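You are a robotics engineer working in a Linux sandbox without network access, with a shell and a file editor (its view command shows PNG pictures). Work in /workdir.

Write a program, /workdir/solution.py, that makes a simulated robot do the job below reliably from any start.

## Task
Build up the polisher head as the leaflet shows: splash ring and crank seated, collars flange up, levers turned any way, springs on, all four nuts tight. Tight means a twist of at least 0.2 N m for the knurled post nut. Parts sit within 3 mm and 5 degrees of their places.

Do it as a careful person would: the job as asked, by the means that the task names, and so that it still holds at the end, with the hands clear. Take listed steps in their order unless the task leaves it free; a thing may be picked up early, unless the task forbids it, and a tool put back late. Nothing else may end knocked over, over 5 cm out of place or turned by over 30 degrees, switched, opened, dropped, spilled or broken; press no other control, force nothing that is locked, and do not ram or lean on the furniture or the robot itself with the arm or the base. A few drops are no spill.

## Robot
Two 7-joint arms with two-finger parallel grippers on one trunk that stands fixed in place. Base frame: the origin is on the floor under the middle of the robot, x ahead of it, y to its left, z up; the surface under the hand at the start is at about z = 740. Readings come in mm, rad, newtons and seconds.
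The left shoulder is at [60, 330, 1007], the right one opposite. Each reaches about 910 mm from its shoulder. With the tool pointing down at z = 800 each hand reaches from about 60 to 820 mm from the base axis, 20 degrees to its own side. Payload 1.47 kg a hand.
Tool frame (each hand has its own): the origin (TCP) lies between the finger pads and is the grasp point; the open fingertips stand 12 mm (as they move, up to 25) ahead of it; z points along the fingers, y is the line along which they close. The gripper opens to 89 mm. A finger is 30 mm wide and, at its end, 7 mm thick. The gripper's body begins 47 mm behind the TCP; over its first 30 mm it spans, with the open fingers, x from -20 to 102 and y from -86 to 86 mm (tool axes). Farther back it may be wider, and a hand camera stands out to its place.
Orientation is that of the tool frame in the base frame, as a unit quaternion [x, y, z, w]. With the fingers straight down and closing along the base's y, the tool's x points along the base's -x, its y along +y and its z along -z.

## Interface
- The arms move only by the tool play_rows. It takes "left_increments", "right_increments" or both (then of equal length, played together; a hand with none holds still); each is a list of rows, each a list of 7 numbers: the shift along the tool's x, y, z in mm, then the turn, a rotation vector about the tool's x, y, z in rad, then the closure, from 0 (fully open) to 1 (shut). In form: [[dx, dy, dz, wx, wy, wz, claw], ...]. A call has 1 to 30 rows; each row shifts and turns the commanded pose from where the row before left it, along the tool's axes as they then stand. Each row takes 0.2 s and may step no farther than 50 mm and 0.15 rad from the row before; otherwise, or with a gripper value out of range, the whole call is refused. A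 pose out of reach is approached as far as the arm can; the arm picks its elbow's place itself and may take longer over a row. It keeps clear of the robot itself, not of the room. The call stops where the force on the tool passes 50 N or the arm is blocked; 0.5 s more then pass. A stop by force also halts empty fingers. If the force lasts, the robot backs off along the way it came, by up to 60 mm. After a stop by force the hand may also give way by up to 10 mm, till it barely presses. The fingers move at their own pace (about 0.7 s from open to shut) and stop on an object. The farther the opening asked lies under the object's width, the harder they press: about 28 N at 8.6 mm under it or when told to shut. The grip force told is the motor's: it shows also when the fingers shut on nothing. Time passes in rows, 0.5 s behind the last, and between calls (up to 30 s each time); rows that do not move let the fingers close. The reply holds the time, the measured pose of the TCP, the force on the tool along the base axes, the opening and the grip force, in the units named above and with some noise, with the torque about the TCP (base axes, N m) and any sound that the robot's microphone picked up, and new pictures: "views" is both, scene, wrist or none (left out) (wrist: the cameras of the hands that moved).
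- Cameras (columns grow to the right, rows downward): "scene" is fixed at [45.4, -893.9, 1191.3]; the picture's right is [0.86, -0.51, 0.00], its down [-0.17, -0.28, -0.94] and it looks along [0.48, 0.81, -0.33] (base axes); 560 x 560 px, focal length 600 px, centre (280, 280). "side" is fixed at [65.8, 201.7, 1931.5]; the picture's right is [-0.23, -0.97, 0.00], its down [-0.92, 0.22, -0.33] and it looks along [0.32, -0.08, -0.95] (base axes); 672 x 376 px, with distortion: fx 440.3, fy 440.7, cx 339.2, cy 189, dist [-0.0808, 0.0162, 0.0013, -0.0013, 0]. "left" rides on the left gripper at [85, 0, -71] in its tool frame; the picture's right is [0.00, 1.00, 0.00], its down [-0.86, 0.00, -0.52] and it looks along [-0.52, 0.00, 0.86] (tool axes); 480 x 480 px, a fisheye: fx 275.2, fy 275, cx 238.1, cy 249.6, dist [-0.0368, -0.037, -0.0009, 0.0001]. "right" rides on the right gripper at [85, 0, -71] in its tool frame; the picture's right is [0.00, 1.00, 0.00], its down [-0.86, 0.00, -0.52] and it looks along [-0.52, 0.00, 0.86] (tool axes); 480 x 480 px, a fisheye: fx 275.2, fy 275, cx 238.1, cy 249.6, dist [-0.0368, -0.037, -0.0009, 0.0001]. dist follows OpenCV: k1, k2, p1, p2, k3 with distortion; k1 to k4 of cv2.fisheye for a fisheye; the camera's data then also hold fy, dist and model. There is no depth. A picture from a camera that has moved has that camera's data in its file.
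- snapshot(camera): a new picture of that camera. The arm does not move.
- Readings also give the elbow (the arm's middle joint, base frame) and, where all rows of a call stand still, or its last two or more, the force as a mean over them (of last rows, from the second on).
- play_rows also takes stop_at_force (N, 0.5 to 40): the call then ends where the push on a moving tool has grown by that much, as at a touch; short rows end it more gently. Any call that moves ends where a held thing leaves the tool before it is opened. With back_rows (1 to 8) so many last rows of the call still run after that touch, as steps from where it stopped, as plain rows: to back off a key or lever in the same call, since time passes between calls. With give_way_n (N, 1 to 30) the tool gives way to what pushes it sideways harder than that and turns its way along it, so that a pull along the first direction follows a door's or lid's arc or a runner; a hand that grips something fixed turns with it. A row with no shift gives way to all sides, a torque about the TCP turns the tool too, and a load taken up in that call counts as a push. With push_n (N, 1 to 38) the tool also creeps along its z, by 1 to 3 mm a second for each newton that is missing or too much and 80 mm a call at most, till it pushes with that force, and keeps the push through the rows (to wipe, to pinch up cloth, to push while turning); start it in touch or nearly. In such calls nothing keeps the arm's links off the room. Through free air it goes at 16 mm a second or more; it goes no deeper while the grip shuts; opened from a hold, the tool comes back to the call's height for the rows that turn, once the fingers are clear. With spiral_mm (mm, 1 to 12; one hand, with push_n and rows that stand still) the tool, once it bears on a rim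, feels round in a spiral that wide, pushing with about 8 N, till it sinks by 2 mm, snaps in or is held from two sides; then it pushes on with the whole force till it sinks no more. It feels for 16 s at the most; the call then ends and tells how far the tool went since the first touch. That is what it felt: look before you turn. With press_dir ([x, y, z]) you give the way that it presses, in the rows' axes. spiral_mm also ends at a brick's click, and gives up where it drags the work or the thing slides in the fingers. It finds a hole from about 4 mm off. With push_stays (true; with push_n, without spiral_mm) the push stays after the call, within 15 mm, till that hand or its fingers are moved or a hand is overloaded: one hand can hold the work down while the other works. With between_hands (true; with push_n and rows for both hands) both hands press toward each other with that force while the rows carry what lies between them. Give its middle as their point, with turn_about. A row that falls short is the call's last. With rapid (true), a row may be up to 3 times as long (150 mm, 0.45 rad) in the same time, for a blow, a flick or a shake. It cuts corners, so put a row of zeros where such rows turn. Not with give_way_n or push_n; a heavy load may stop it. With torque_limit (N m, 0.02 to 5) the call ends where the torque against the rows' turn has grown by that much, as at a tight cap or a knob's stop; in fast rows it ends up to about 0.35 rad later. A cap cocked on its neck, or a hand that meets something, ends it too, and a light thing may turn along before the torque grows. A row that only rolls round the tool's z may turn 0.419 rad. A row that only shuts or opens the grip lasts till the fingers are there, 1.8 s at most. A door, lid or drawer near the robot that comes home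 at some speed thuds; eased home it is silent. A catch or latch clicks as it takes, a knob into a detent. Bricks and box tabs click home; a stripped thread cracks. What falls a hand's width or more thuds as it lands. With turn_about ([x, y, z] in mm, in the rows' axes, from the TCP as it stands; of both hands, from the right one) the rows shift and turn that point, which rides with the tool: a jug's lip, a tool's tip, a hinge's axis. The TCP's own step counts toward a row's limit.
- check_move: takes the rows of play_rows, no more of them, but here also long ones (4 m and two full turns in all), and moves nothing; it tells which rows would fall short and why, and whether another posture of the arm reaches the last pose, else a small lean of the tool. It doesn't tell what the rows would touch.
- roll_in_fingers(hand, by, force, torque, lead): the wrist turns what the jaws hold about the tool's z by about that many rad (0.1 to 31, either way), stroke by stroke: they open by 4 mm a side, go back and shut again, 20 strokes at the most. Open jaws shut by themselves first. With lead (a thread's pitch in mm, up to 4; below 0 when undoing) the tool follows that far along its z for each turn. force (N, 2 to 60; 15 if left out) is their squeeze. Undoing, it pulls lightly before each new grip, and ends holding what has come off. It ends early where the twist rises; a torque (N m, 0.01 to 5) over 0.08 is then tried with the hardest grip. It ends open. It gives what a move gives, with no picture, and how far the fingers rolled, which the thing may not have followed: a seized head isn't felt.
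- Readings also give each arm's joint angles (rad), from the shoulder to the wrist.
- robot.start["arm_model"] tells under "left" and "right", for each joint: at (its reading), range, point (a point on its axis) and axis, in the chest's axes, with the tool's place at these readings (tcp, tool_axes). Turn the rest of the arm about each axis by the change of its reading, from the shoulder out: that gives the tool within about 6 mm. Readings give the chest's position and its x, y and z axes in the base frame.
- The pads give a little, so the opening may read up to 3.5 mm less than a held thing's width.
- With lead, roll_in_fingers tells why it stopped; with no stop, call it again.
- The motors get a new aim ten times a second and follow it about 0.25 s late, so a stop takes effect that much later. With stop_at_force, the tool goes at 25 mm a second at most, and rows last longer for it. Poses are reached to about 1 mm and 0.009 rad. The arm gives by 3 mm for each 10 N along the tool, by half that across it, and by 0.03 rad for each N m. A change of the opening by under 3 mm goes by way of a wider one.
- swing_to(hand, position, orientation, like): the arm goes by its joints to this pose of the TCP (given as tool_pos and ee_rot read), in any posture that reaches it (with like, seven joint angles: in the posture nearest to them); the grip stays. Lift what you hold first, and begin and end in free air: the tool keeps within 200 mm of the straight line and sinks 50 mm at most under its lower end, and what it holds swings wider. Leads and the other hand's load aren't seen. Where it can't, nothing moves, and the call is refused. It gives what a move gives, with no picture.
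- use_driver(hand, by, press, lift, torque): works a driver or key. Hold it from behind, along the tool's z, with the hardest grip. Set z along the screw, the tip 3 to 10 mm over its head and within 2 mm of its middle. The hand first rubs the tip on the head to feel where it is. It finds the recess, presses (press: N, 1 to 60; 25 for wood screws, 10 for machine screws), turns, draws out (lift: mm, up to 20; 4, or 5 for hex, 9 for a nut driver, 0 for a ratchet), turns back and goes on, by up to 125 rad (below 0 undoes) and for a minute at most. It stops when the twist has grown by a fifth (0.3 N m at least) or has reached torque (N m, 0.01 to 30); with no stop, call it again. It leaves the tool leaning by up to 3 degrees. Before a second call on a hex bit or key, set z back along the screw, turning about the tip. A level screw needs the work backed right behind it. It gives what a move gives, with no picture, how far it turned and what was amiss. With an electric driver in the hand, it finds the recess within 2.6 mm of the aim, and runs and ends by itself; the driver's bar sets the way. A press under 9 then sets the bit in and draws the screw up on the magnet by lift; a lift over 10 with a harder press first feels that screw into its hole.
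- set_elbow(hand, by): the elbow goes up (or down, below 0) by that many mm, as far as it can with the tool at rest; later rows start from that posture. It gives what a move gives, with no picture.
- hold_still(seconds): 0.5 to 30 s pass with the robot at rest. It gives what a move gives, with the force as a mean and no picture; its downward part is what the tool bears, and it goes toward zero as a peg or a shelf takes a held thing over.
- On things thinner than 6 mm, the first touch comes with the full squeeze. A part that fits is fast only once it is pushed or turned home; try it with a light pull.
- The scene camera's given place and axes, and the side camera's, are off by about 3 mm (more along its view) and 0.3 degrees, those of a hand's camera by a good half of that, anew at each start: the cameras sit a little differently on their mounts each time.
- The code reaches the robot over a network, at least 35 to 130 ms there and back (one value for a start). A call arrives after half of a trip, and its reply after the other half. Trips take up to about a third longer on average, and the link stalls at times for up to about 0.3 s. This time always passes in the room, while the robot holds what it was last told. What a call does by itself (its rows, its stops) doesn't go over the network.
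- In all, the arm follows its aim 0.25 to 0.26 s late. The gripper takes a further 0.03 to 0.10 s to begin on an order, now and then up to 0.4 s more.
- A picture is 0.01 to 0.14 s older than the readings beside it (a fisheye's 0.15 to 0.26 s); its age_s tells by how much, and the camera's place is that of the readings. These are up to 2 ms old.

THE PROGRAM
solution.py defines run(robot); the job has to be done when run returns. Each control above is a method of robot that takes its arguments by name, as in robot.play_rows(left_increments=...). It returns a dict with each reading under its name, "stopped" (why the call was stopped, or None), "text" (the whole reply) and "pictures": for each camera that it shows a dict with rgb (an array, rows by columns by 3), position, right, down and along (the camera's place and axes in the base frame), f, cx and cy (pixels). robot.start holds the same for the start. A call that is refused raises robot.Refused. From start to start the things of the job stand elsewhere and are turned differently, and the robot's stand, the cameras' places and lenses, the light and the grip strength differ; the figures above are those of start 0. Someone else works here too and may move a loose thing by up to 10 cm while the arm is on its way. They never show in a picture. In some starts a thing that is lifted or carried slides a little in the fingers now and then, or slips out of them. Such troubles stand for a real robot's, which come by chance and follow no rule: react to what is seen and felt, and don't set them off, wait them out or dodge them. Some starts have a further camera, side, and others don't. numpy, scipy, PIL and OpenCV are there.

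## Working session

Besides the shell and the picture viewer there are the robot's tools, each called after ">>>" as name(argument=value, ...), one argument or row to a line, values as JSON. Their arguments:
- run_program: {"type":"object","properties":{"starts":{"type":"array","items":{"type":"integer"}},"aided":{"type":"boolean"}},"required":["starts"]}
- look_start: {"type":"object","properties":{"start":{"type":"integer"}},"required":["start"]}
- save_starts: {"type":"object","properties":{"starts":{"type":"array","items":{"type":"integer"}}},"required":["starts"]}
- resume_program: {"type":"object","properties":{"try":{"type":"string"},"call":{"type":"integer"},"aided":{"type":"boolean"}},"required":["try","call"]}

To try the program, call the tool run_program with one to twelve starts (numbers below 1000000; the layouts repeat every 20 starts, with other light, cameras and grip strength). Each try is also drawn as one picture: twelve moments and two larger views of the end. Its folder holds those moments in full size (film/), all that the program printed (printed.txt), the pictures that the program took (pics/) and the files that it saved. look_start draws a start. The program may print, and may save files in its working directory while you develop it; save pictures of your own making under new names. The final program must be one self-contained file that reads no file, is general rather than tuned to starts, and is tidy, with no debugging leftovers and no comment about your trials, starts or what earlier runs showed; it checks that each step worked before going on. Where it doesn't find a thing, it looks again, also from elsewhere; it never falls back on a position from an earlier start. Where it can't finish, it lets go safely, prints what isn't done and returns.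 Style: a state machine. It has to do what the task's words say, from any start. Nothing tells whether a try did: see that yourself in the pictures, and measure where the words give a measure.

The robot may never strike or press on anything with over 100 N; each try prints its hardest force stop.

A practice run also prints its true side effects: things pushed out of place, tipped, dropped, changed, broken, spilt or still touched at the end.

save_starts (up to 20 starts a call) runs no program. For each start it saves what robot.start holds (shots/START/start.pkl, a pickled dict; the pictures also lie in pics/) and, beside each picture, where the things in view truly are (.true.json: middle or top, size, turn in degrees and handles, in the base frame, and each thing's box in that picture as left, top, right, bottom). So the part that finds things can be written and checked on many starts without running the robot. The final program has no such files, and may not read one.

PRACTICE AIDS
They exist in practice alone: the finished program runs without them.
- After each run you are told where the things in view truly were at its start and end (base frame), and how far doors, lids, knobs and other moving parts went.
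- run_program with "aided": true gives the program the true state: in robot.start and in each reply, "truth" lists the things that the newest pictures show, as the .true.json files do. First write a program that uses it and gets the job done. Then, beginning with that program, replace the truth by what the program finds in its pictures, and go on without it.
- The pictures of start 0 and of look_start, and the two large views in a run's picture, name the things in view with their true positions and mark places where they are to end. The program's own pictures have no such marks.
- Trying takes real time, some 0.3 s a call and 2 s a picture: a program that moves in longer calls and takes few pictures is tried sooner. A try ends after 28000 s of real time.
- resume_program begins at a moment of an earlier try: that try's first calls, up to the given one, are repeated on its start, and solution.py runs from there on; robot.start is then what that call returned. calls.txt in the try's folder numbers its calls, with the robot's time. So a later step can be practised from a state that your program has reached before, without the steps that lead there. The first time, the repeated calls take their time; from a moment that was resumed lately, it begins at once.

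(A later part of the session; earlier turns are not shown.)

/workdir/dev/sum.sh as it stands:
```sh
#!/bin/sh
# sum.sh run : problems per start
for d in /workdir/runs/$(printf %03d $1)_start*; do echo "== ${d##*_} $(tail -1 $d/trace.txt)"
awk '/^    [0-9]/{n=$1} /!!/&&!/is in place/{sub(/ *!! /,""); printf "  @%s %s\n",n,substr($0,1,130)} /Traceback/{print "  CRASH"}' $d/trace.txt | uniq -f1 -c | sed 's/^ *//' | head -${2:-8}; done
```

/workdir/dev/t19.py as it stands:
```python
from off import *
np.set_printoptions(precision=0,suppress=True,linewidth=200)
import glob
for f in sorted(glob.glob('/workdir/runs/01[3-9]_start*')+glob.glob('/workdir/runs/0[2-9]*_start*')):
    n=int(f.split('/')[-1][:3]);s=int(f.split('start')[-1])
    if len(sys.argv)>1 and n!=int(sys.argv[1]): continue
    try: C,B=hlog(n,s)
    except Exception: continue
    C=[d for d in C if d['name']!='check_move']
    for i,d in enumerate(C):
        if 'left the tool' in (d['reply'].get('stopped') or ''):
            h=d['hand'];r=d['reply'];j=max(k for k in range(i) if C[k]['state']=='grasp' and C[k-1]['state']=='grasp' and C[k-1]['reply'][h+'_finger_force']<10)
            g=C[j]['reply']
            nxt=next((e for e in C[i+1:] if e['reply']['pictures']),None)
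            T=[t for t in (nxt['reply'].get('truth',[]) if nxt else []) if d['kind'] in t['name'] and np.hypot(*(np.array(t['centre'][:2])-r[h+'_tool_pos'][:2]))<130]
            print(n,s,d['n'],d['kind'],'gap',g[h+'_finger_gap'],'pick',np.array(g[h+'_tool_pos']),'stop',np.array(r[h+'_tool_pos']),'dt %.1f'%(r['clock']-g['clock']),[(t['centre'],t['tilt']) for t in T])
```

```bash
cd /workdir && ls && sh dev/sum.sh 20 && python dev/t19.py 20
```

```text
dev
main.py
pics
runs
shots
solution.py
src
start0
view
== start1 real 1125 cpu 39 mem 173
1   @231 inspect: the right hand did not get to its aim: right hand out of reach, approached as far as the arm can: row 12 (row 12: the arm
1   @235 inspect: the right hand did not get to its aim: right hand out of reach, approached as far as the arm can: row 2 (row 2: the arm i
2   @239 inspect: the right hand did not get to its aim: right hand out of reach, approached as far as the arm can: row 1 (row 1: the arm i
3   @251 inspect: the right hand did not get to its aim: right hand out of reach, approached as far as the arm can: row 2 (row 2: the arm i
1   @266 inspect: the right hand did not get to its aim: right hand out of reach, approached as far as the arm can: row 1 (row 1: the arm i
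1   @294 not done: 1 x spring to put on, 4 x nut to put on
== start10 real 2108 cpu 63 mem 212
1   @16 a splash ring is not where it was
1   @48 a collar is not where it seemed to be
1   @116 a lever is not where it seemed to be
1   @507 the polisher head is built up
== start11 real 2275 cpu 43 mem 209
1   @554 not done: 4 x nut to tighten
== start13 real 1951 cpu 43 mem 209
1   @43 a collar is not where it was
1   @457 the polisher head is built up
== start15 real 2126 cpu 48 mem 207
1   @65 carry: the left hand did not get to its aim: stopped in row 15 (left hand): the held thing left the tool; the commanded pose is no
3   @218 grasp: the fingers met something on the way to a spring
1   @545 not done: 1 x nut to tighten
== start16 real 2173 cpu 37 mem 173
1   @507 not done: 3 x nut to tighten
== start17 real 2065 cpu 45 mem 172
1   @487 the polisher head is built up
== start19 real 2185 cpu 60 mem 172
1   @252 set_down: the spot on the mat is not free
1   @475 carry: the right hand did not get to its aim: stopped in row 1 (right hand): the held thing left the tool; the commanded pose is n
1   @535 the polisher head is built up
== start2 real 2165 cpu 57 mem 209
1   @50 a collar is not where it seemed to be
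1   @84 inspect: the left hand did not get to its aim: left hand out of reach, approached as far as the arm can: row 16 (row 16: the arm i
1   @517 run_down: the left hand did not get to its aim: left hand out of reach, approached as far as the arm can: row 15 (row 15: joint 3,
1   @553 not done: 1 x nut to put on
== start3 real 1440 cpu 57 mem 210
4   @178 no way was found to pick up a lever
1   @264 inspect: the right hand did not get to its aim: right hand out of reach, approached as far as the arm can: row 14 (row 14: the arm
1   @268 inspect: the right hand did not get to its aim: right hand out of reach, approached as far as the arm can: row 2 (row 2: the arm i
2   @272 inspect: the right hand did not get to its aim: right hand out of reach, approached as far as the arm can: row 1 (row 1: the arm i
1   @283 inspect: the right hand did not get to its aim: right hand out of reach, approached as far as the arm can: row 5 (row 5: the arm i
1   @287 inspect: the right hand did not get to its aim: right hand out of reach, approached as far as the arm can: row 2 (row 2: the arm i
2   @291 inspect: the right hand did not get to its aim: right hand out of reach, approached as far as the arm can: row 1 (row 1: the arm i
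1   @303 inspect: the right hand did not get to its aim: right hand out of reach, approached as far as the arm can: row 2 (row 2: the arm i
== start8 real 2528 cpu 50 mem 208
1   @549 not done: 2 x nut to tighten
20 15 65 collar gap 32.4 pick [496. 377. 784.] stop [508.  42. 940.] dt 5.1 [([516.0, 64.0, 801.0], 0)]
20 19 475 nut gap 26.4 pick [ 451. -192.  767.] stop [ 452. -192.  792.] dt 2.1 [([450.0, -192.0, 748.0], 0)]
```

```bash
cd /workdir && wc -l src/*.py && cat src/h_job.py
```

```text
  142 src/a_base.py
  163 src/b_view.py
  119 src/c_fixtures.py
  324 src/d_parts.py
  207 src/e_bench.py
  205 src/f_arm.py
  245 src/g_plan.py
  468 src/h_job.py
 1873 total
# ---------------------------------------------------------------- the job

SURVEY_HEIGHT = 1025.0
SURVEY = {"left": [(380, 500), (400, 180), (600, 400)], "right": [(380, -430), (400, -130), (600, -250)]}
PITCH, TIGHT = 1.25, 0.32        # the posts' thread (mm) and the twist that the nuts are given (N m)
THREAD_RUN = 7.0                 # how far a nut goes down from where its thread takes
MAX_TROUBLES, MAX_SEARCHES, MAX_FAILURES, MAX_STEPS = 25, 4, 4, 600


class Job:
    """The state machine: each state is a method that returns the next one, or None at the end."""

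    def __init__(self, robot):
        self.robot = robot
        self.arms = [Arm(robot, "right"), Arm(robot, "left")]
        self.arm = None          # the arm at work; the other one is parked
        self.bench = None
        self.part = self.plan = None
        self.held = None         # the pose of the part in the tool's frame while it is in the fingers
        self.loose_nuts = []     # on their posts, but not tight
        self.searches = self.troubles = 0
        self.seatings = self.put_offs = 0      # failed tries to seat the held part and to set it down

    def run(self):
        state = self.survey
        for _ in range(MAX_STEPS):
            try:
                state = state()
            except (Trouble, self.robot.Refused) as trouble:
                print(f"{state.__name__}: {trouble}")
                self.troubles += 1
                state = self.recover if self.troubles < MAX_TROUBLES + 4 else None
            if state is None:
                break
        self.finish()

    # Getting about.

    def use(self, arm):
        if self.arm and (self.arm is not arm or abs(arm.drift()) > MAX_DRIFT):
            self.park()
        self.arm = arm

    def park(self):
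        self.travel(self.arm.parking())
        self.arm.straighten()

    def travel(self, goal, look=False):
        """Takes the working hand up, over everything and down to the goal."""
        arm = self.arm
        if self.bench is None:
            return arm.move(goal, look=look)
        obstacles = self.bench.obstacles(self.part)
        boxes = np.concatenate([gripper_boxes(arm.gap), gripper_boxes(arm.OPEN * (1 - arm.claw) if self.held is None else arm.gap)])
        if self.held:
            points = self.held.apply(self.part.kind.skin[0])
            boxes = np.concatenate([boxes, [[points.min(0), points.max(0)]]])
        for height, detour in itertools.product((0, 850, 890, 915, 940, 980, 1030, 1080), (False, True)):
            route = [arm.within_reach(pose.at_height(height)) if height > pose.p[2] else pose for pose in (arm.pose, goal)]
            up, over = route
            if detour:
                halfway = (up.p + over.p) / 2
                route.insert(1, arm.swung([min(halfway[0], self.bench.plate.p[0]), *halfway[1:]], (arm.swing(up) + arm.swing(over)) / 2))
            poses = [route[0]] + [pose for a, b in zip(route, route[1:]) for pose in arm.path(a, b, 15.0, 0.15)]
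            margin = np.clip(3 + max(flat_distance(up.p, over.p), abs(arm.swing(up) - arm.swing(over))) / 3, 3, 15)
            if all(clearance(pose, boxes, obstacles, LOOSE_TOP) >= margin for pose in poses):
                break
        else:
            raise Trouble("there is no free way")
        if over is not goal:
            route.append(goal)
        return arm.move(*[pose for pose in route if pose is not arm.pose], look=look)

    def look_round(self, arm, spots):
        """The replies, with pictures, from high over these spots."""
        self.use(arm)
        arm.set_gap(arm.OPEN)
        replies = []
        for x, y in spots:
            swing = max(-arm.side * heading([x - arm.shoulder[0], y - arm.shoulder[1]]), 15)
            self.travel(arm.swung([x, y, SURVEY_HEIGHT], swing), look=True)
            replies.append(arm.reply)
        return replies

    # Finding things.

    def survey(self):
        """Calibrates the cameras and finds the fixtures and the parts."""
        self.searches += 1
        if self.searches > MAX_SEARCHES:
            return None
        self.arm = self.arms[1]
        self.park()
        views = []
        for arm in self.arms:
            replies = self.look_round(arm, self.search_spots(arm))
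            arm.mount_error = np.zeros(3)
            error, share = mount_error([arm.view(reply) for reply in replies])
            arm.mount_error = error * (share > 0.5)
            views += [arm.view(reply) for reply in replies]
        plate = find_plate(views)
        plate = plate and refine_plate(views, plate)
        if plate is None:
            print("the plate was not found")
            return self.survey
        chart = Chart(views, BENCH, ("grey", "mat"))
        self.bench = Bench(plate, find_strip(views), find_leaflet(chart, plate), find_outline(chart))
        while views:
            self.bench.update(views.pop())
        self.searches = 0
        return self.measure_plate

    def search_spots(self, arm):
        """Each further search looks from other places."""
        shift = [(0, 0), (-70, -60), (-20, 70), (-100, 30)][(self.searches - 1) % 4]
        return np.add(SURVEY[arm.name], shift)

    def measure_plate(self):
        """Two close views from opposite sides, so that the camera's errors cancel."""
        plate = self.bench.plate
        self.use(min(self.arms, key=lambda arm: flat_distance(arm.shoulder, plate.p)))
        self.arm.set_gap(self.arm.OPEN)
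        poses = sorted((facing_down([*plate.p[:2], 950], plate.yaw + yaw) for yaw in (-90, 90)), key=self.arm.swing)
        plate = refine_plate([self.travel(pose, look=True) for pose in poses], plate)
        if plate is None:
            raise Trouble("the plate is not where it seemed to be")
        self.bench.plate = plate
        return self.choose

    def search(self):
        """Looks for missing parts of the kind that is due."""
        self.searches += 1
        if self.searches > MAX_SEARCHES:
            return None
        for arm in sorted(self.arms, key=lambda arm: arm is not self.arm):
            for spot in self.search_spots(arm):
                view = arm.view(*self.look_round(arm, [spot]))
                self.bench.forget(view)
                self.bench.update(view)
                if self.candidates():
                    return self.choose
        return self.search

    def due(self):
        return next((kind for kind in KINDS if self.bench.seats(kind)), None)

    def candidates(self):
        return [part for part in self.bench.loose if part.kind is self.due() and part.failures < MAX_FAILURES]

    def choose(self):
        """Takes the part next that can go to a seat most directly."""
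        self.part = None
        if self.due() is None or self.troubles >= MAX_TROUBLES:
            return None
        if not self.candidates():
            return self.search
        seats = self.bench.seats(self.due())

        def cost(part):
            arms = [arm for arm in self.arms if serves(arm, part.pose)]
            shares = [sum(serves(a, seat) for a in self.arms) for seat in seats if any(serves(arm, seat) for arm in arms)]
            return (part.failures, len(arms) + min(shares) if shares else 9, flat_distance(part.pose.p, self.arm.pose.p))

        self.part = min(self.candidates(), key=cost)
        return self.approach if self.part.inspected or self.part.kind is RING else self.inspect

    def inspect(self):
        """Two views from side by side tell how a part lies."""
        part = self.part
        middle = part.points.mean(0)
        arm = min(self.arms, key=lambda arm: arm.stretch(facing_down(middle, 0)) - 0.15 * (arm is self.arm and serves(arm, part.pose)))
        self.use(arm)
        arm.set_gap(arm.OPEN)
        obstacles, boxes = self.bench.obstacles(), gripper_boxes(arm.OPEN)

        def stations(height, swing):
            pose = arm.swung([*middle[:2], height], swing)
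            return [pose @ Pose([0, y, 0]) for y in (-60, 60)]

        options = [(height, swing) for height in (905, 950, 1000) for swing in sorted(range(30, 331, 30), key=lambda s: abs(s - arm.swing(arm.pose)))]
        poses = next((poses for poses in itertools.starmap(stations, options) if all(
            arm.reaches(pose) and clearance(pose, boxes, obstacles) > 15 and not hides(
                self.bench.fixture_points(), pose.apply(CAMERA), part) for pose in poses)), None)
        if poses is None:
            poses = stations(1000, 30)
        views = [self.travel(pose, look=True) for pose in sorted(poses, key=lambda pose: flat_distance(pose.p, arm.pose.p))]
        self.part = self.bench.inspect(part, views[::-1])
        if self.part and self.part.kind is part.kind:
            return self.approach
        print(f"a {part.kind.name} is not where it seemed to be")
        self.troubles += 0.5
        self.bench.update(views[-1])
        return self.choose

    # Picking up.

    def approach(self):
        """Plans the move, goes over the part and measures it once more."""
        part = self.part
        self.plan = plan = Planner(self.bench, self.arms, part, self.use).plan()
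        if plan is None:
            print(f"no way was found to pick up a {part.kind.name}")
            part.failures += 1
            part.inspected = False
            return self.choose
        self.use(plan.arm)
        self.arm.set_gap(plan.opening)
        tool = part.pose @ plan.grip.pose
        self.bench.update(self.travel(hover_over(tool, plan.opening), look=True))
        if part not in self.bench.loose:
            print(f"a {part.kind.name} is not where it was")
            return self.choose
        now = part.pose @ plan.grip.pose
        if np.linalg.norm(now.p - tool.p) > 8 or clearance(now, gripper_boxes(plan.opening), self.bench.obstacles(part)) < 0.3:
            part.failures += 0.5
            return self.approach
        return self.grasp

    def grasp(self):
        arm, part, plan = self.arm, self.part, self.plan
        tool = part.pose @ plan.grip.pose
        part.bad_grips += (tool.R,)
        arm.move(tool.backed(np.linalg.norm(arm.pose.p - tool.p)))
        if arm.feel(tool, step=5.0) and np.linalg.norm(arm.pose.p - tool.p) > 2.5:
            raise Trouble(f"the fingers met something on the way to a {part.kind.name}")
        arm.grip(0)
        if not self.holding():
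            raise Trouble(f"the fingers closed to {arm.gap} mm, not on a {part.kind.name}")
        self.held = arm.pose.inverse() @ part.pose
        self.held.p[1] = plan.grip.pose.inverse().p[1]
        self.bench.loose.remove(part)
        self.seatings, self.put_offs, part.bad_grips = 0, 0, ()
        arm.move(arm.pose.backed(22), step=8.0)
        return self.turn_over if plan.taker else self.carry

    def holding(self):
        width = self.plan.grip.width
        return (width - 3.5 if self.plan.grip.square else 0.6 * width) < self.arm.gap < width + 3.5

    def turn_over(self):
        """Hands an upturned part to the other hand, which takes it by its top."""
        giver, plan = self.arm, self.plan
        taker, take = plan.taker.arm, plan.taker.grip
        self.park()
        try:
            giver.reach_across(plan.goal @ self.held.inverse())
            tool = giver.pose @ self.held @ take.pose
            taker.set_gap(plan.taker.opening)
            taker.reach_across(tool.backed(35))
            taker.feel(tool, step=5.0)
            taker.grip(0)
            if abs(taker.gap - take.width) > 3.5:
                raise Trouble(f"the {taker.name} hand did not get hold of the {self.part.kind.name}")
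            self.arm, self.plan, self.held = taker, plan.taker, take.pose.inverse()
        finally:
            empty = giver if self.arm is taker else taker
            empty.grip(max(plan.opening, plan.taker.opening))
            for arm in (empty, self.arm):
                if angle_between(arm.pose.R[:, 2], -UP) > 45:
                    arm.move(arm.pose.backed(50), step=15.0)
                arm.move(arm.parking())
                arm.straighten()
        return self.put_aside

    def put_aside(self):
        """Chooses a spot on the mat for the held part."""
        arm, plan = self.arm, self.plan
        self.use(arm)
        boxes, planner = gripper_boxes(plan.opening), Planner(self.bench, self.arms, self.part, self.use)
        goals = (goal for goal in planner.mat_places(arm, plan.grip) if arm.reaches(goal @ plan.grip.pose)
                 and clearance(goal @ plan.grip.pose, boxes, planner.obstacles, BENCH - 10) >= MIN_ROOM)
        self.plan = Plan(arm, plan.grip, plan.opening, next(goals, self.part.pose), False)
        return self.carry

    def carry(self):
        """Takes the part over its goal and measures how it sits in the fingers."""
        arm, plan, kind = self.arm, self.plan, self.part.kind
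        lift = entry_height(kind) - plan.goal.p[2] if plan.seats else 45
        view = self.travel((plan.goal @ self.held.inverse()).shifted(lift * UP), look=True)
        if not self.holding():
            raise Trouble(f"the {kind.name} slipped")
        self.measure_hold(view)
        if plan.seats:
            return self.seat
        self.bench.update(view, Part(kind, arm.pose @ self.held))
        if not self.put_offs and self.bench.room_for(Part(kind, plan.goal)) < 5:
            self.put_offs += 1
            return self.put_aside
        return self.set_down

    def measure_hold(self, view):
        """Corrects the part's pose in the fingers if the picture shows that it has slid down or tipped."""
        kind, expected, axes = self.part.kind, view.tool @ self.held, view.tool.R
        matcher = part_matcher(kind, view, expected)
        near, near_score = refine([matcher], expected, [0.4, 0.4, 0.4, 0, 0, 5 * kind.keyed], axes, stiffness=3.0)
        sigma = [0, 0.4, 3, 1.5, 5 * (kind not in (SPRING, NUT)), 5 * kind.keyed] if self.plan.grip.square else [1, 1, 3, 6, 10, 3]
        fits = [refine([matcher], expected.shifted(-sag * UP), sigma, axes, stiffness=2.0, rounds=18) for sag in (0, 5)]
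        slid, slid_score = max(fits, key=lambda fit: fit[1])
        if slid_score > 1.15 * near_score + 10 or self.seatings:
            expected = slid
        elif kind is CRANK:
            expected = Pose(expected.p, near.R)
        self.held = view.tool.inverse() @ expected

    # Putting down.

    def above_goal(self):
        """How far the held part is above its goal."""
        return (self.arm.pose @ self.held).p[2] - self.plan.goal.p[2]

    def is_down(self):
        """Whether the held part is so far into its place that nothing can hold it up any more."""
        return self.above_goal() < {RING: 3.0, CRANK: 3.0, NUT: THREAD_RUN + 3.0}.get(self.part.kind, 8.0)

    def seat(self):
        """Lowers the part into its place by touch."""
        arm, plan, kind = self.arm, self.plan, self.part.kind
        if kind is not CRANK:
            carried = (arm.pose @ self.held).R
            plan.goal = Pose(plan.goal.p, tipped(carried[:, 2], UP) @ carried)
        start, over = arm.pose, (plan.goal @ self.held.inverse()).at_height(arm.pose.p[2])
        arm.move(over)
        foot = self.held.apply([0, 0, -kind.height])
        arm.home_in(Pose(over.apply(foot) - arm.pose.R @ foot, arm.pose.R))
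        arm.feel(arm.pose.shifted(-(self.above_goal() + 4) * UP))
        for attempt in range(3):
            if self.is_down() or not self.holding():
                break
            arm.play([arm.still()] * 2, push_n=9, spiral_mm=2.5 + 1.2 * attempt)
            for angle in np.multiply((1, -2, 1), 0.08 + 0.06 * attempt) if kind is CRANK else ():
                if not self.is_down():
                    arm.play([[0, 0, 0, 0, 0, angle / 12, arm.claw]] * 12, push_n=8, torque_limit=0.15)
        if not self.holding():
            raise Trouble(f"the {kind.name} slipped")
        if not self.is_down():
            self.seatings += 1
            if self.seatings > 2:
                raise Trouble(f"the {kind.name} does not go into its place")
            arm.move(arm.pose.at_height(start.p[2]), step=5.0)
            return self.carry
        self.part.pose = plan.goal
        return self.run_down if kind is NUT else self.let_go

    def wind_back(self, height):
        """Turns the open hand back for a new stroke and centres it on the nut."""
        arm = self.arm
        arm.grip(self.plan.opening)
        arm.roll(-arm.roll_room(-1))
        arm.move(facing_down([*self.part.pose.p[:2], height], lean_and_yaw(arm.pose.R)[1]))

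    def run_down(self):
        """Spins the nut down its thread with long strokes of the wrist."""
        arm, turned = self.arm, 0.0
        top, self.held = arm.pose.p[2], None
        while turned < 60:
            angle, before = max(arm.roll_room(1), 0.1), arm.wrist
            stopped = arm.roll(angle, angle * PITCH / (2 * np.pi) + (turned < 6), torque_limit=0.25)
            turned += abs(arm.wrist - before) + 0.1
            self.wind_back(top - min(turned * PITCH / (2 * np.pi), THREAD_RUN))
            if stopped and turned > 25:
                break
            arm.grip(0)
            if not self.holding():
                raise Trouble("the nut did not stay on its post")
        return self.tighten

    def tighten(self):
        """Turns the nut with a hard grip until the wrist feels the twist."""
        arm, height = self.arm, self.arm.pose.p[2]
        for _ in range(4):
            arm.read(self.robot.roll_in_fingers(hand=arm.name, by=3, force=50, torque=TIGHT, lead=PITCH))
            if "torque asked" in (arm.reply["stopped"] or ""):
                return self.let_go
            self.wind_back(height)
        self.loose_nuts.append(self.part)
        return self.let_go

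    def let_go(self):
        """Opens the fingers, draws back and sees, or else feels, that the part stays in its place."""
        arm, part = self.arm, self.part
        arm.grip(self.plan.opening)
        self.held, down = None, arm.pose
        clear = down.at_height(max(down.p[2] + 30, POST_TIP + 40 if part.kind.count == 4 else 0))
        if not shows(arm.move(clear, step=15.0, look=True), part):
            arm.feel(down, step=5.0)
            arm.grip(0)
            there = self.holding() and arm.pose.p[2] < down.p[2] + 3
            arm.grip(self.plan.opening)
            arm.move(clear, step=15.0)
            if not there:
                raise Trouble(f"the {part.kind.name} did not stay in its place")
        self.bench.placed.append(part)
        print(f"the {part.kind.name} is in place")
        self.searches = 0
        return self.choose

    def set_down(self):
        """Stands the part on the mat, for another grip or for the other arm."""
        arm, part, plan = self.arm, self.part, self.plan
        gap = release_gap(plan.grip, plan.opening)
        to_mat = Part(part.kind, arm.pose @ self.held).points[:, 2].min() - BENCH
        down = min(to_mat + 2, clearance(arm.pose, gripper_boxes(gap)) - MIN_ROOM)
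        end = arm.pose.shifted(-down * UP)
        if not arm.feel(end.shifted(6 * UP), step=5.0):
            arm.feel(end, force=3.0, step=1.5)
        if arm.pose.p[2] > end.p[2] + 8 + 10 * self.put_offs:
            self.put_offs += 1
            raise Trouble("the spot on the mat is not free")
        pose = arm.pose @ self.held
        arm.grip(gap)
        self.held = None
        if pose.tilt < 60:
            pose = Pose(pose.p, tipped(pose.R @ turn("y", part.kind.rests[0][1])[2], UP) @ pose.R)
        part.pose = self.bench.settled(part.kind, pose)
        part.seen_from, part.inspected = np.inf, False
        part.failures += 0.5
        self.bench.loose.append(part)
        arm.move(hover_over(arm.pose, gap), step=8.0)
        return self.choose

    # When something goes wrong.

    def recover(self):
        """Frees the hand and takes up the job again."""
        arm, part = self.arm, self.part
        if self.bench is None:
            return self.survey
        arm.play([arm.still()] * 3)
        if self.held and self.holding():
            self.lift(entry_height(part.kind) + 20)
            return self.put_aside
        self.held = None
        if part:
            part.failures += 1
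            part.inspected = False
        if arm.pose.p[2] < POST_TIP + 40:
            arm.grip(max(arm.gap, self.plan.opening if self.plan else 0))
            arm.play(arm.rows([hover_over(arm.pose, arm.gap)], 10.0))
        self.lift(930)
        arm.set_gap(arm.OPEN)
        lookout = arm.within_reach(arm.swung([*arm.pose.p[:2], 960], np.clip(arm.swing(arm.pose), 30, 330)))
        self.bench.update(arm.move(lookout, look=True))
        return self.choose

    def lift(self, height):
        """Takes the hand straight up, as far as the arm can."""
        arm = self.arm
        arm.play(arm.rows([arm.within_reach(arm.pose.at_height(max(arm.pose.p[2], height)))], 12.0))

    def finish(self):
        """Puts down what is still held, takes the hands clear and reports."""
        arm = self.arm
        try:
            if self.held and self.holding():
                arm.feel(arm.pose.at_height(BENCH + 25))
                arm.grip(self.plan.opening)
                self.held = None
            self.park()
        except (Trouble, self.robot.Refused) as trouble:
            print(f"finish: {trouble}")
        left = ["everything"] if self.bench is None else [
            f"{len(self.bench.seats(kind))} x {kind.name} to put on" for kind in KINDS if self.bench.seats(kind)]
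        left += [f"{len(self.loose_nuts)} x nut to tighten"] * bool(self.loose_nuts)
        print("not done: " + ", ".join(left) if left else "the polisher head is built up")


def run(robot):
    Job(robot).run()
```

```bash
cd /workdir && cat src/a_base.py src/f_arm.py
```

```text
"""Builds up the polisher head: ring, crank, collars, levers, springs, nuts.

Lengths are in mm, angles in degrees unless named otherwise, and poses are in the base frame.
"""
import contextlib
import functools
import itertools
from dataclasses import dataclass

import cv2
import numpy as np
from scipy.optimize import least_squares
from scipy.spatial import ConvexHull, cKDTree
from scipy.spatial.transform import Rotation

# Dimensions of the bench and the fixtures on it.
BENCH = 740.0
PLATE_TOP, PLATE_HALF = 786.0, 113.0
BOSS_TOP, BOSS_RADIUS, STUB_TOP = 792.0, 48.0, 802.0
POST_TIP, POST_OFFSET, POST_RADIUS = 866.5, 94.0, 6.0
STRIP_TOP, STRIP_HALF = 752.0, (25.0, 135.0)
PEG_TOP, PEG_RADIUS, PEG_OFFSETS = 768.0, 5.0, (-105.0, -35.0, 35.0, 105.0)
LEAFLET_HALF, LEAFLET_DEPTH, LEAFLET_HEIGHT = 212.0, 170.0, 295.0

UP = np.array([0.0, 0.0, 1.0])
DOWN = np.diag([-1.0, 1.0, -1.0])


# ---------------------------------------------------------------- geometry

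def turn(axis, degrees):
    """Rotation matrix about 'x', 'y' or 'z'."""
    return Rotation.from_euler(axis, degrees, degrees=True).as_matrix()


def unit(v):
    v = np.asarray(v, float)
    return v / (np.linalg.norm(v, axis=-1, keepdims=True) + 1e-12)


def heading(v):
    return float(np.degrees(np.arctan2(v[1], v[0])))


def wrap(degrees):
    return (degrees + 180.0) % 360.0 - 180.0


def angle_between(a, b):
    return float(np.degrees(np.arccos(np.clip(unit(a) @ unit(b), -1.0, 1.0))))


def tipped(a, b):
    """The least rotation that takes direction a to direction b."""
    return Rotation.from_rotvec(unit(np.cross(a, b)) * angle_between(a, b), degrees=True).as_matrix()


def flat_distance(a, b):
    return float(np.hypot(a[0] - b[0], a[1] - b[1]))


class Pose:
    """A position p and a rotation R."""

    def __init__(self, p=(0.0, 0.0, 0.0), R=None):
        self.p = np.array(p, float)
        self.R = np.eye(3) if R is None else np.array(R, float)

    def __matmul__(self, other):
        return Pose(self.apply(other.p), self.R @ other.R)

    def apply(self, points):
        return np.asarray(points, float) @ self.R.T + self.p

    def local(self, points):
        return (np.asarray(points, float) - self.p) @ self.R

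    def inverse(self):
        return Pose(-self.p @ self.R, self.R.T)

    def shifted(self, by):
        return Pose(self.p + by, self.R)

    def backed(self, distance):
        """A tool pose drawn back along its fingers."""
        return self.shifted(-distance * self.R[:, 2])

    def at_height(self, z):
        return Pose([self.p[0], self.p[1], z], self.R)

    @property
    def tilt(self):
        return angle_between(self.R[:, 2], UP)

    @property
    def yaw(self):
        return heading(self.R[:, 0])


def circle(radius, z, count=48, centre=(0.0, 0.0)):
    """Points and tangents of a level circle."""
    a = (np.arange(count) + 0.5) * 2 * np.pi / count
    points = np.stack([centre[0] + radius * np.cos(a), centre[1] + radius * np.sin(a), np.full(count, z)], 1)
    return points, np.stack([-np.sin(a), np.cos(a), np.zeros(count)], 1)


def segment(a, b, count):
    """Points and tangents of a straight edge."""
    return np.linspace(a, b, count), np.tile(unit(np.subtract(b, a)), (count, 1))


def joined(*curves):
    return tuple(np.concatenate(column) for column in zip(*curves))


def box_corners(half_x, half_y, z0, z1):
    return np.array(list(itertools.product((-half_x, half_x), (-half_y, half_y), (z0, z1))))


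def drum_corners(radius, z0, z1, centre=(0.0, 0.0)):
    return np.concatenate([circle(1.04 * radius, z, 12, centre)[0] for z in (z0, z1)])


def sheet(corner, side_a, side_b, step):
    """A grid of points on a parallelogram."""
    a, b = (np.linspace(0, 1, int(np.linalg.norm(side) / step) + 2)[:, None] * side for side in (side_a, side_b))
    return (np.asarray(corner) + a[:, None] + b).reshape(-1, 3)


def block(half_x, half_y, z0, z1, step):
    """A grid of points on the top and the sides of a box."""
    x, y, z = np.diag([2 * half_x, 2 * half_y, z0 - z1])
    corner = np.array([-half_x, -half_y, z1])
    return np.concatenate([sheet(corner + offset, a, b, step)
                           for offset, a, b in ((0, x, y), (0, x, z), (y, x, z), (0, y, z), (x, y, z))])


def pin(radius, z0, z1, centre):
    """Points on an upright pin."""
    return np.concatenate([circle(radius, z, 8, centre)[0] for z in np.arange(z1, z0, -4.0)])


# ---------------------------------------------------------------- the arms

PARKING = {"left": (330, 560, 1025), "right": (330, -520, 1025)}
MAX_DRIFT = 1.3


class Trouble(Exception):
    """A step did not work."""


def facing_down(position, yaw):
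    return Pose(position, turn("z", yaw) @ DOWN)


def lean_and_yaw(R):
    """Splits a tool's rotation into a lean from straight down (rotation vector) and a yaw."""
    lean = tipped(-UP, R[:, 2])
    return Rotation.from_matrix(lean).as_rotvec(), heading((lean.T @ R @ DOWN)[:, 0])


class Arm:
    """One arm with its gripper and camera.

    The wrist's swing is the tool's yaw counted from where the camera faces the arm's own shoulder;
    the last joint covers it from about 0 to 360 degrees and cannot go round.
    """

    OPEN, REACH, WRIST_LIMIT = 89.0, 628.0, 2.6

    def __init__(self, robot, name):
        self.robot, self.name, self.side = robot, name, 1 if name == "left" else -1
        start = robot.start
        self.shoulder = np.add(start["chest position"], start["arm_model"][name]["point"][0] @ np.array(start["chest axes"]))
        self.claw, self.mount_error = 0.0, np.zeros(3)
        self.read(start)

    def read(self, reply):
        self.reply = reply
        self.pose = Pose(reply[self.name + "_tool_pos"], Rotation.from_quat(reply[self.name + "_ee_rot"]).as_matrix())
        self.gap = reply[self.name + "_finger_gap"]
        self.shoulder_turn, *_, self.wrist = reply[self.name + "_joint angles"]

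    def view(self, reply=None):
        """The picture of a reply, by default the last."""
        reply = reply or self.reply
        tool = Pose(reply[self.name + "_tool_pos"], Rotation.from_quat(reply[self.name + "_ee_rot"]).as_matrix())
        return View(reply["pictures"][self.name], tool, reply[self.name + "_finger_gap"], self.mount_error)

    # Where the arm can go.

    def swing(self, pose):
        swing = self.side * (lean_and_yaw(pose.R)[1] - heading(pose.p - self.shoulder)) % 360
        if pose is self.pose:
            swing += 360 * round((np.degrees(self.wrist) + 180 - swing) / 360)
        return swing

    def swung(self, position, swing):
        """The pose straight down over a point with this swing."""
        return facing_down(position, heading(np.subtract(position, self.shoulder)) + self.side * swing)

    def stretch(self, pose):
        """How far the arm has to reach for a pose, as a share of what it can."""
        flange, along = pose.backed(247).p - self.shoulder, pose.R[:, 2]
        return np.linalg.norm(flange - 76 * unit(flange - (flange @ along) * along)) / self.REACH

    def reaches(self, pose):
        return self.stretch(pose) < 1 and 20 < self.swing(pose) < 340

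    def within_reach(self, pose):
        """The pose, drawn toward the shoulder if need be."""
        inward = unit((self.shoulder - pose.p) * [1, 1, 0])
        return next((drawn for drawn in (pose.shifted(by * inward) for by in range(0, 200, 4)) if self.stretch(drawn) < 1), pose)

    def path(self, start, goal, step=40.0, angle=0.14):
        """Poses from start to goal, no more than a step (mm) and an angle (rad) apart."""
        (lean0, _), (lean1, _) = lean_and_yaw(start.R), lean_and_yaw(goal.R)
        swing0, swing1 = self.swing(start), self.swing(goal)

        def at(t):
            level = self.swung(start.p + t * (goal.p - start.p), swing0 + t * (swing1 - swing0))
            return Pose(level.p, Rotation.from_rotvec(lean0 + t * (lean1 - lean0)).as_matrix() @ level.R)

        probes = Rotation.from_matrix([at(t).R for t in np.linspace(0, 1, 13)])
        turning = 12 * (probes[:-1].inv() * probes[1:]).magnitude().max()
        count = int(max(np.linalg.norm(goal.p - start.p) / step, turning / angle)) + 1
        return [at(t) for t in np.linspace(0, 1, count + 1)[1:]]

    def rows(self, waypoints, step=40.0, angle=0.14):
        """The rows that lead through the waypoints, with a pause at each."""
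        rows, last = [], self.pose
        for waypoint in waypoints:
            for pose in self.path(last, waypoint, step, angle):
                move = last.inverse() @ pose
                rows.append([*move.p.tolist(), *Rotation.from_matrix(move.R).as_rotvec().tolist(), self.claw])
                last = pose
            rows.append(self.still())
            last = waypoint
        return rows

    def can_follow(self, waypoints):
        rows = [row for row in self.rows(waypoints, 400.0, 1.2) if any(row[:6])]
        try:
            return self.name + " hand would fall short" not in self.robot.check_move(**{self.name + "_increments": rows})
        except self.robot.Refused:
            return False

    def drift(self):
        """How far (rad) the first joint is turned away from the hand; it creeps toward its end as the arm works."""
        return self.shoulder_turn + self.side * np.radians(heading(self.pose.p - self.shoulder))

    # Moving.

    def straighten(self):
        """Brings the elbow back over the line from the shoulder to the wrist; the tool may lean toward the other arm."""
        pose = self.pose
        lean, bearing = np.radians([angle_between(pose.R[:, 2], -UP), heading(pose.backed(247).p - self.shoulder)])
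        like = np.array([-self.side * bearing, -0.2, 0.0, 2.3, 0.7 * lean, 1.3 + 0.5 * lean, np.radians(self.swing(pose) - 180) - lean])
        if abs(self.shoulder_turn - like[0]) > MAX_DRIFT / 2:
            with contextlib.suppress(self.robot.Refused):
                self.read(self.robot.swing_to(hand=self.name, position=pose.p.tolist(), like=like.tolist(),
                                              orientation=Rotation.from_matrix(pose.R).as_quat().tolist()))

    def parking(self):
        return self.swung(PARKING[self.name], np.clip(self.swing(self.pose), 30, 330))

    def reach_across(self, pose):
        """Goes from the parking place to a level pose that points toward the other arm."""
        self.move(Pose([pose.p[0], 300 * self.side, pose.p[2]], pose.R))
        self.straighten()
        self.move(pose)

    def still(self):
        return [0.0] * 6 + [self.claw]

    def play(self, rows, look=False, **options):
        """Plays any number of rows; returns why they were stopped, or None."""
        calls = [rows[i:i + 30] for i in range(0, len(rows), 30)]
        for call in calls:
            views = "wrist" if look and call is calls[-1] else "none"
            self.read(self.robot.play_rows(**{self.name + "_increments": call}, views=views, **options))
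            stopped = self.reply["stopped"] or next((line for line in self.reply["text"].splitlines() if "out of reach" in line), None)
            if stopped:
                return stopped
        return None

    def move(self, *waypoints, look=False, step=40.0):
        """Goes through free air; with look, returns the view from the last waypoint."""
        stopped = self.play(self.rows(waypoints, step) + [self.still()] * look, look)
        if stopped or np.linalg.norm(self.pose.p - waypoints[-1].p) > 12:
            raise Trouble(f"the {self.name} hand did not get to its aim: {stopped}")
        return self.view() if look else None

    def home_in(self, goal, tolerance=0.6):
        """Corrects small errors by shifts alone, since turns bring new ones."""
        for _ in range(4):
            if flat_distance(self.pose.p, goal.p) < tolerance:
                break
            self.move(Pose(goal.p, self.pose.R))

    def feel(self, goal, force=6.0, step=3.0):
        """Goes slowly to the goal; True if a touch ends the move."""
        return bool(self.play(self.rows([goal], step)[:-1], stop_at_force=force))

    def set_gap(self, gap):
        """Sets the opening that the next rows ask for."""
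        self.claw = float(np.clip(1 - gap / self.OPEN, 0, 1))

    def grip(self, gap):
        self.set_gap(gap)
        self.play([self.still()])

    def roll(self, angle, advance=0.0, **options):
        """Rolls about the tool's z (rad) while going this far along it; returns why it was stopped, or None."""
        count = int(abs(angle) / 0.41) + 1
        return self.play([[0.0, 0.0, advance / count, 0.0, 0.0, angle / count, self.claw]] * count, **options)

    def roll_room(self, direction):
        """How far (rad) the wrist can still roll clockwise (1) or counter-clockwise (-1)."""
        return max(self.WRIST_LIMIT + direction * self.side * self.wrist, 0.0)


def gripper_boxes(gap):
    """Lower and upper corners of boxes round the gripper (tool frame); all but the fingers have a margin."""
    half, tip = gap / 2, fingertip(gap)
    knuckle_y, knuckle_z = np.interp(gap, [8, 40, 89], [56, 70, 86]), np.interp(gap, [8, 40, 89], [-40, -47, -66])
    boxes = [((-30, -60, -90), (30, 60, -42)), ((-46, -60, -160), (46, 60, -90)), ((-52, -52, -300), (52, 52, -160)),
             ((66, -24, -104), (116, 24, -56)), ((20, -21, -140), (100, 21, -84)), ((-66, -26, -126), (-30, 26, -72))]
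    for x, y0, y1, z0, z1 in ((15, half, half + 7.5, tip - 42, tip), (9.5, half, half + 14.2, tip - 52, tip - 11),
                              (18, half + 3, half + 36, -90, tip - 44), (20, half + 3, knuckle_y + 5, -90, knuckle_z + 12)):
        boxes += [((-x, y0, z0), (x, y1, z1)), ((-x, -y1, z0), (x, -y0, z1))]
    return np.array(boxes, float)


def clearance(tool, boxes, obstacles=np.zeros((0, 3)), floor=BENCH):
    """The least distance from boxes that ride on the tool to the floor and to obstacle points within 30 mm."""
    centres, halves = boxes.mean(1), np.ptp(boxes, axis=1) / 2
    room = float((tool.apply(centres)[:, 2] - halves @ np.abs(tool.R[2])).min()) - floor
    points = tool.local(obstacles[obstacles[:, 2] > floor + room - 30])
    points = points[np.all((points > boxes[:, 0].min(0) - 30) & (points < boxes[:, 1].max(0) + 30), 1)]
    if len(points):
        beyond = np.maximum(np.abs(points[:, None] - centres) - halves, 0)
        room = min(room, float(np.sqrt(dot(beyond, beyond).min())))
    return room
```

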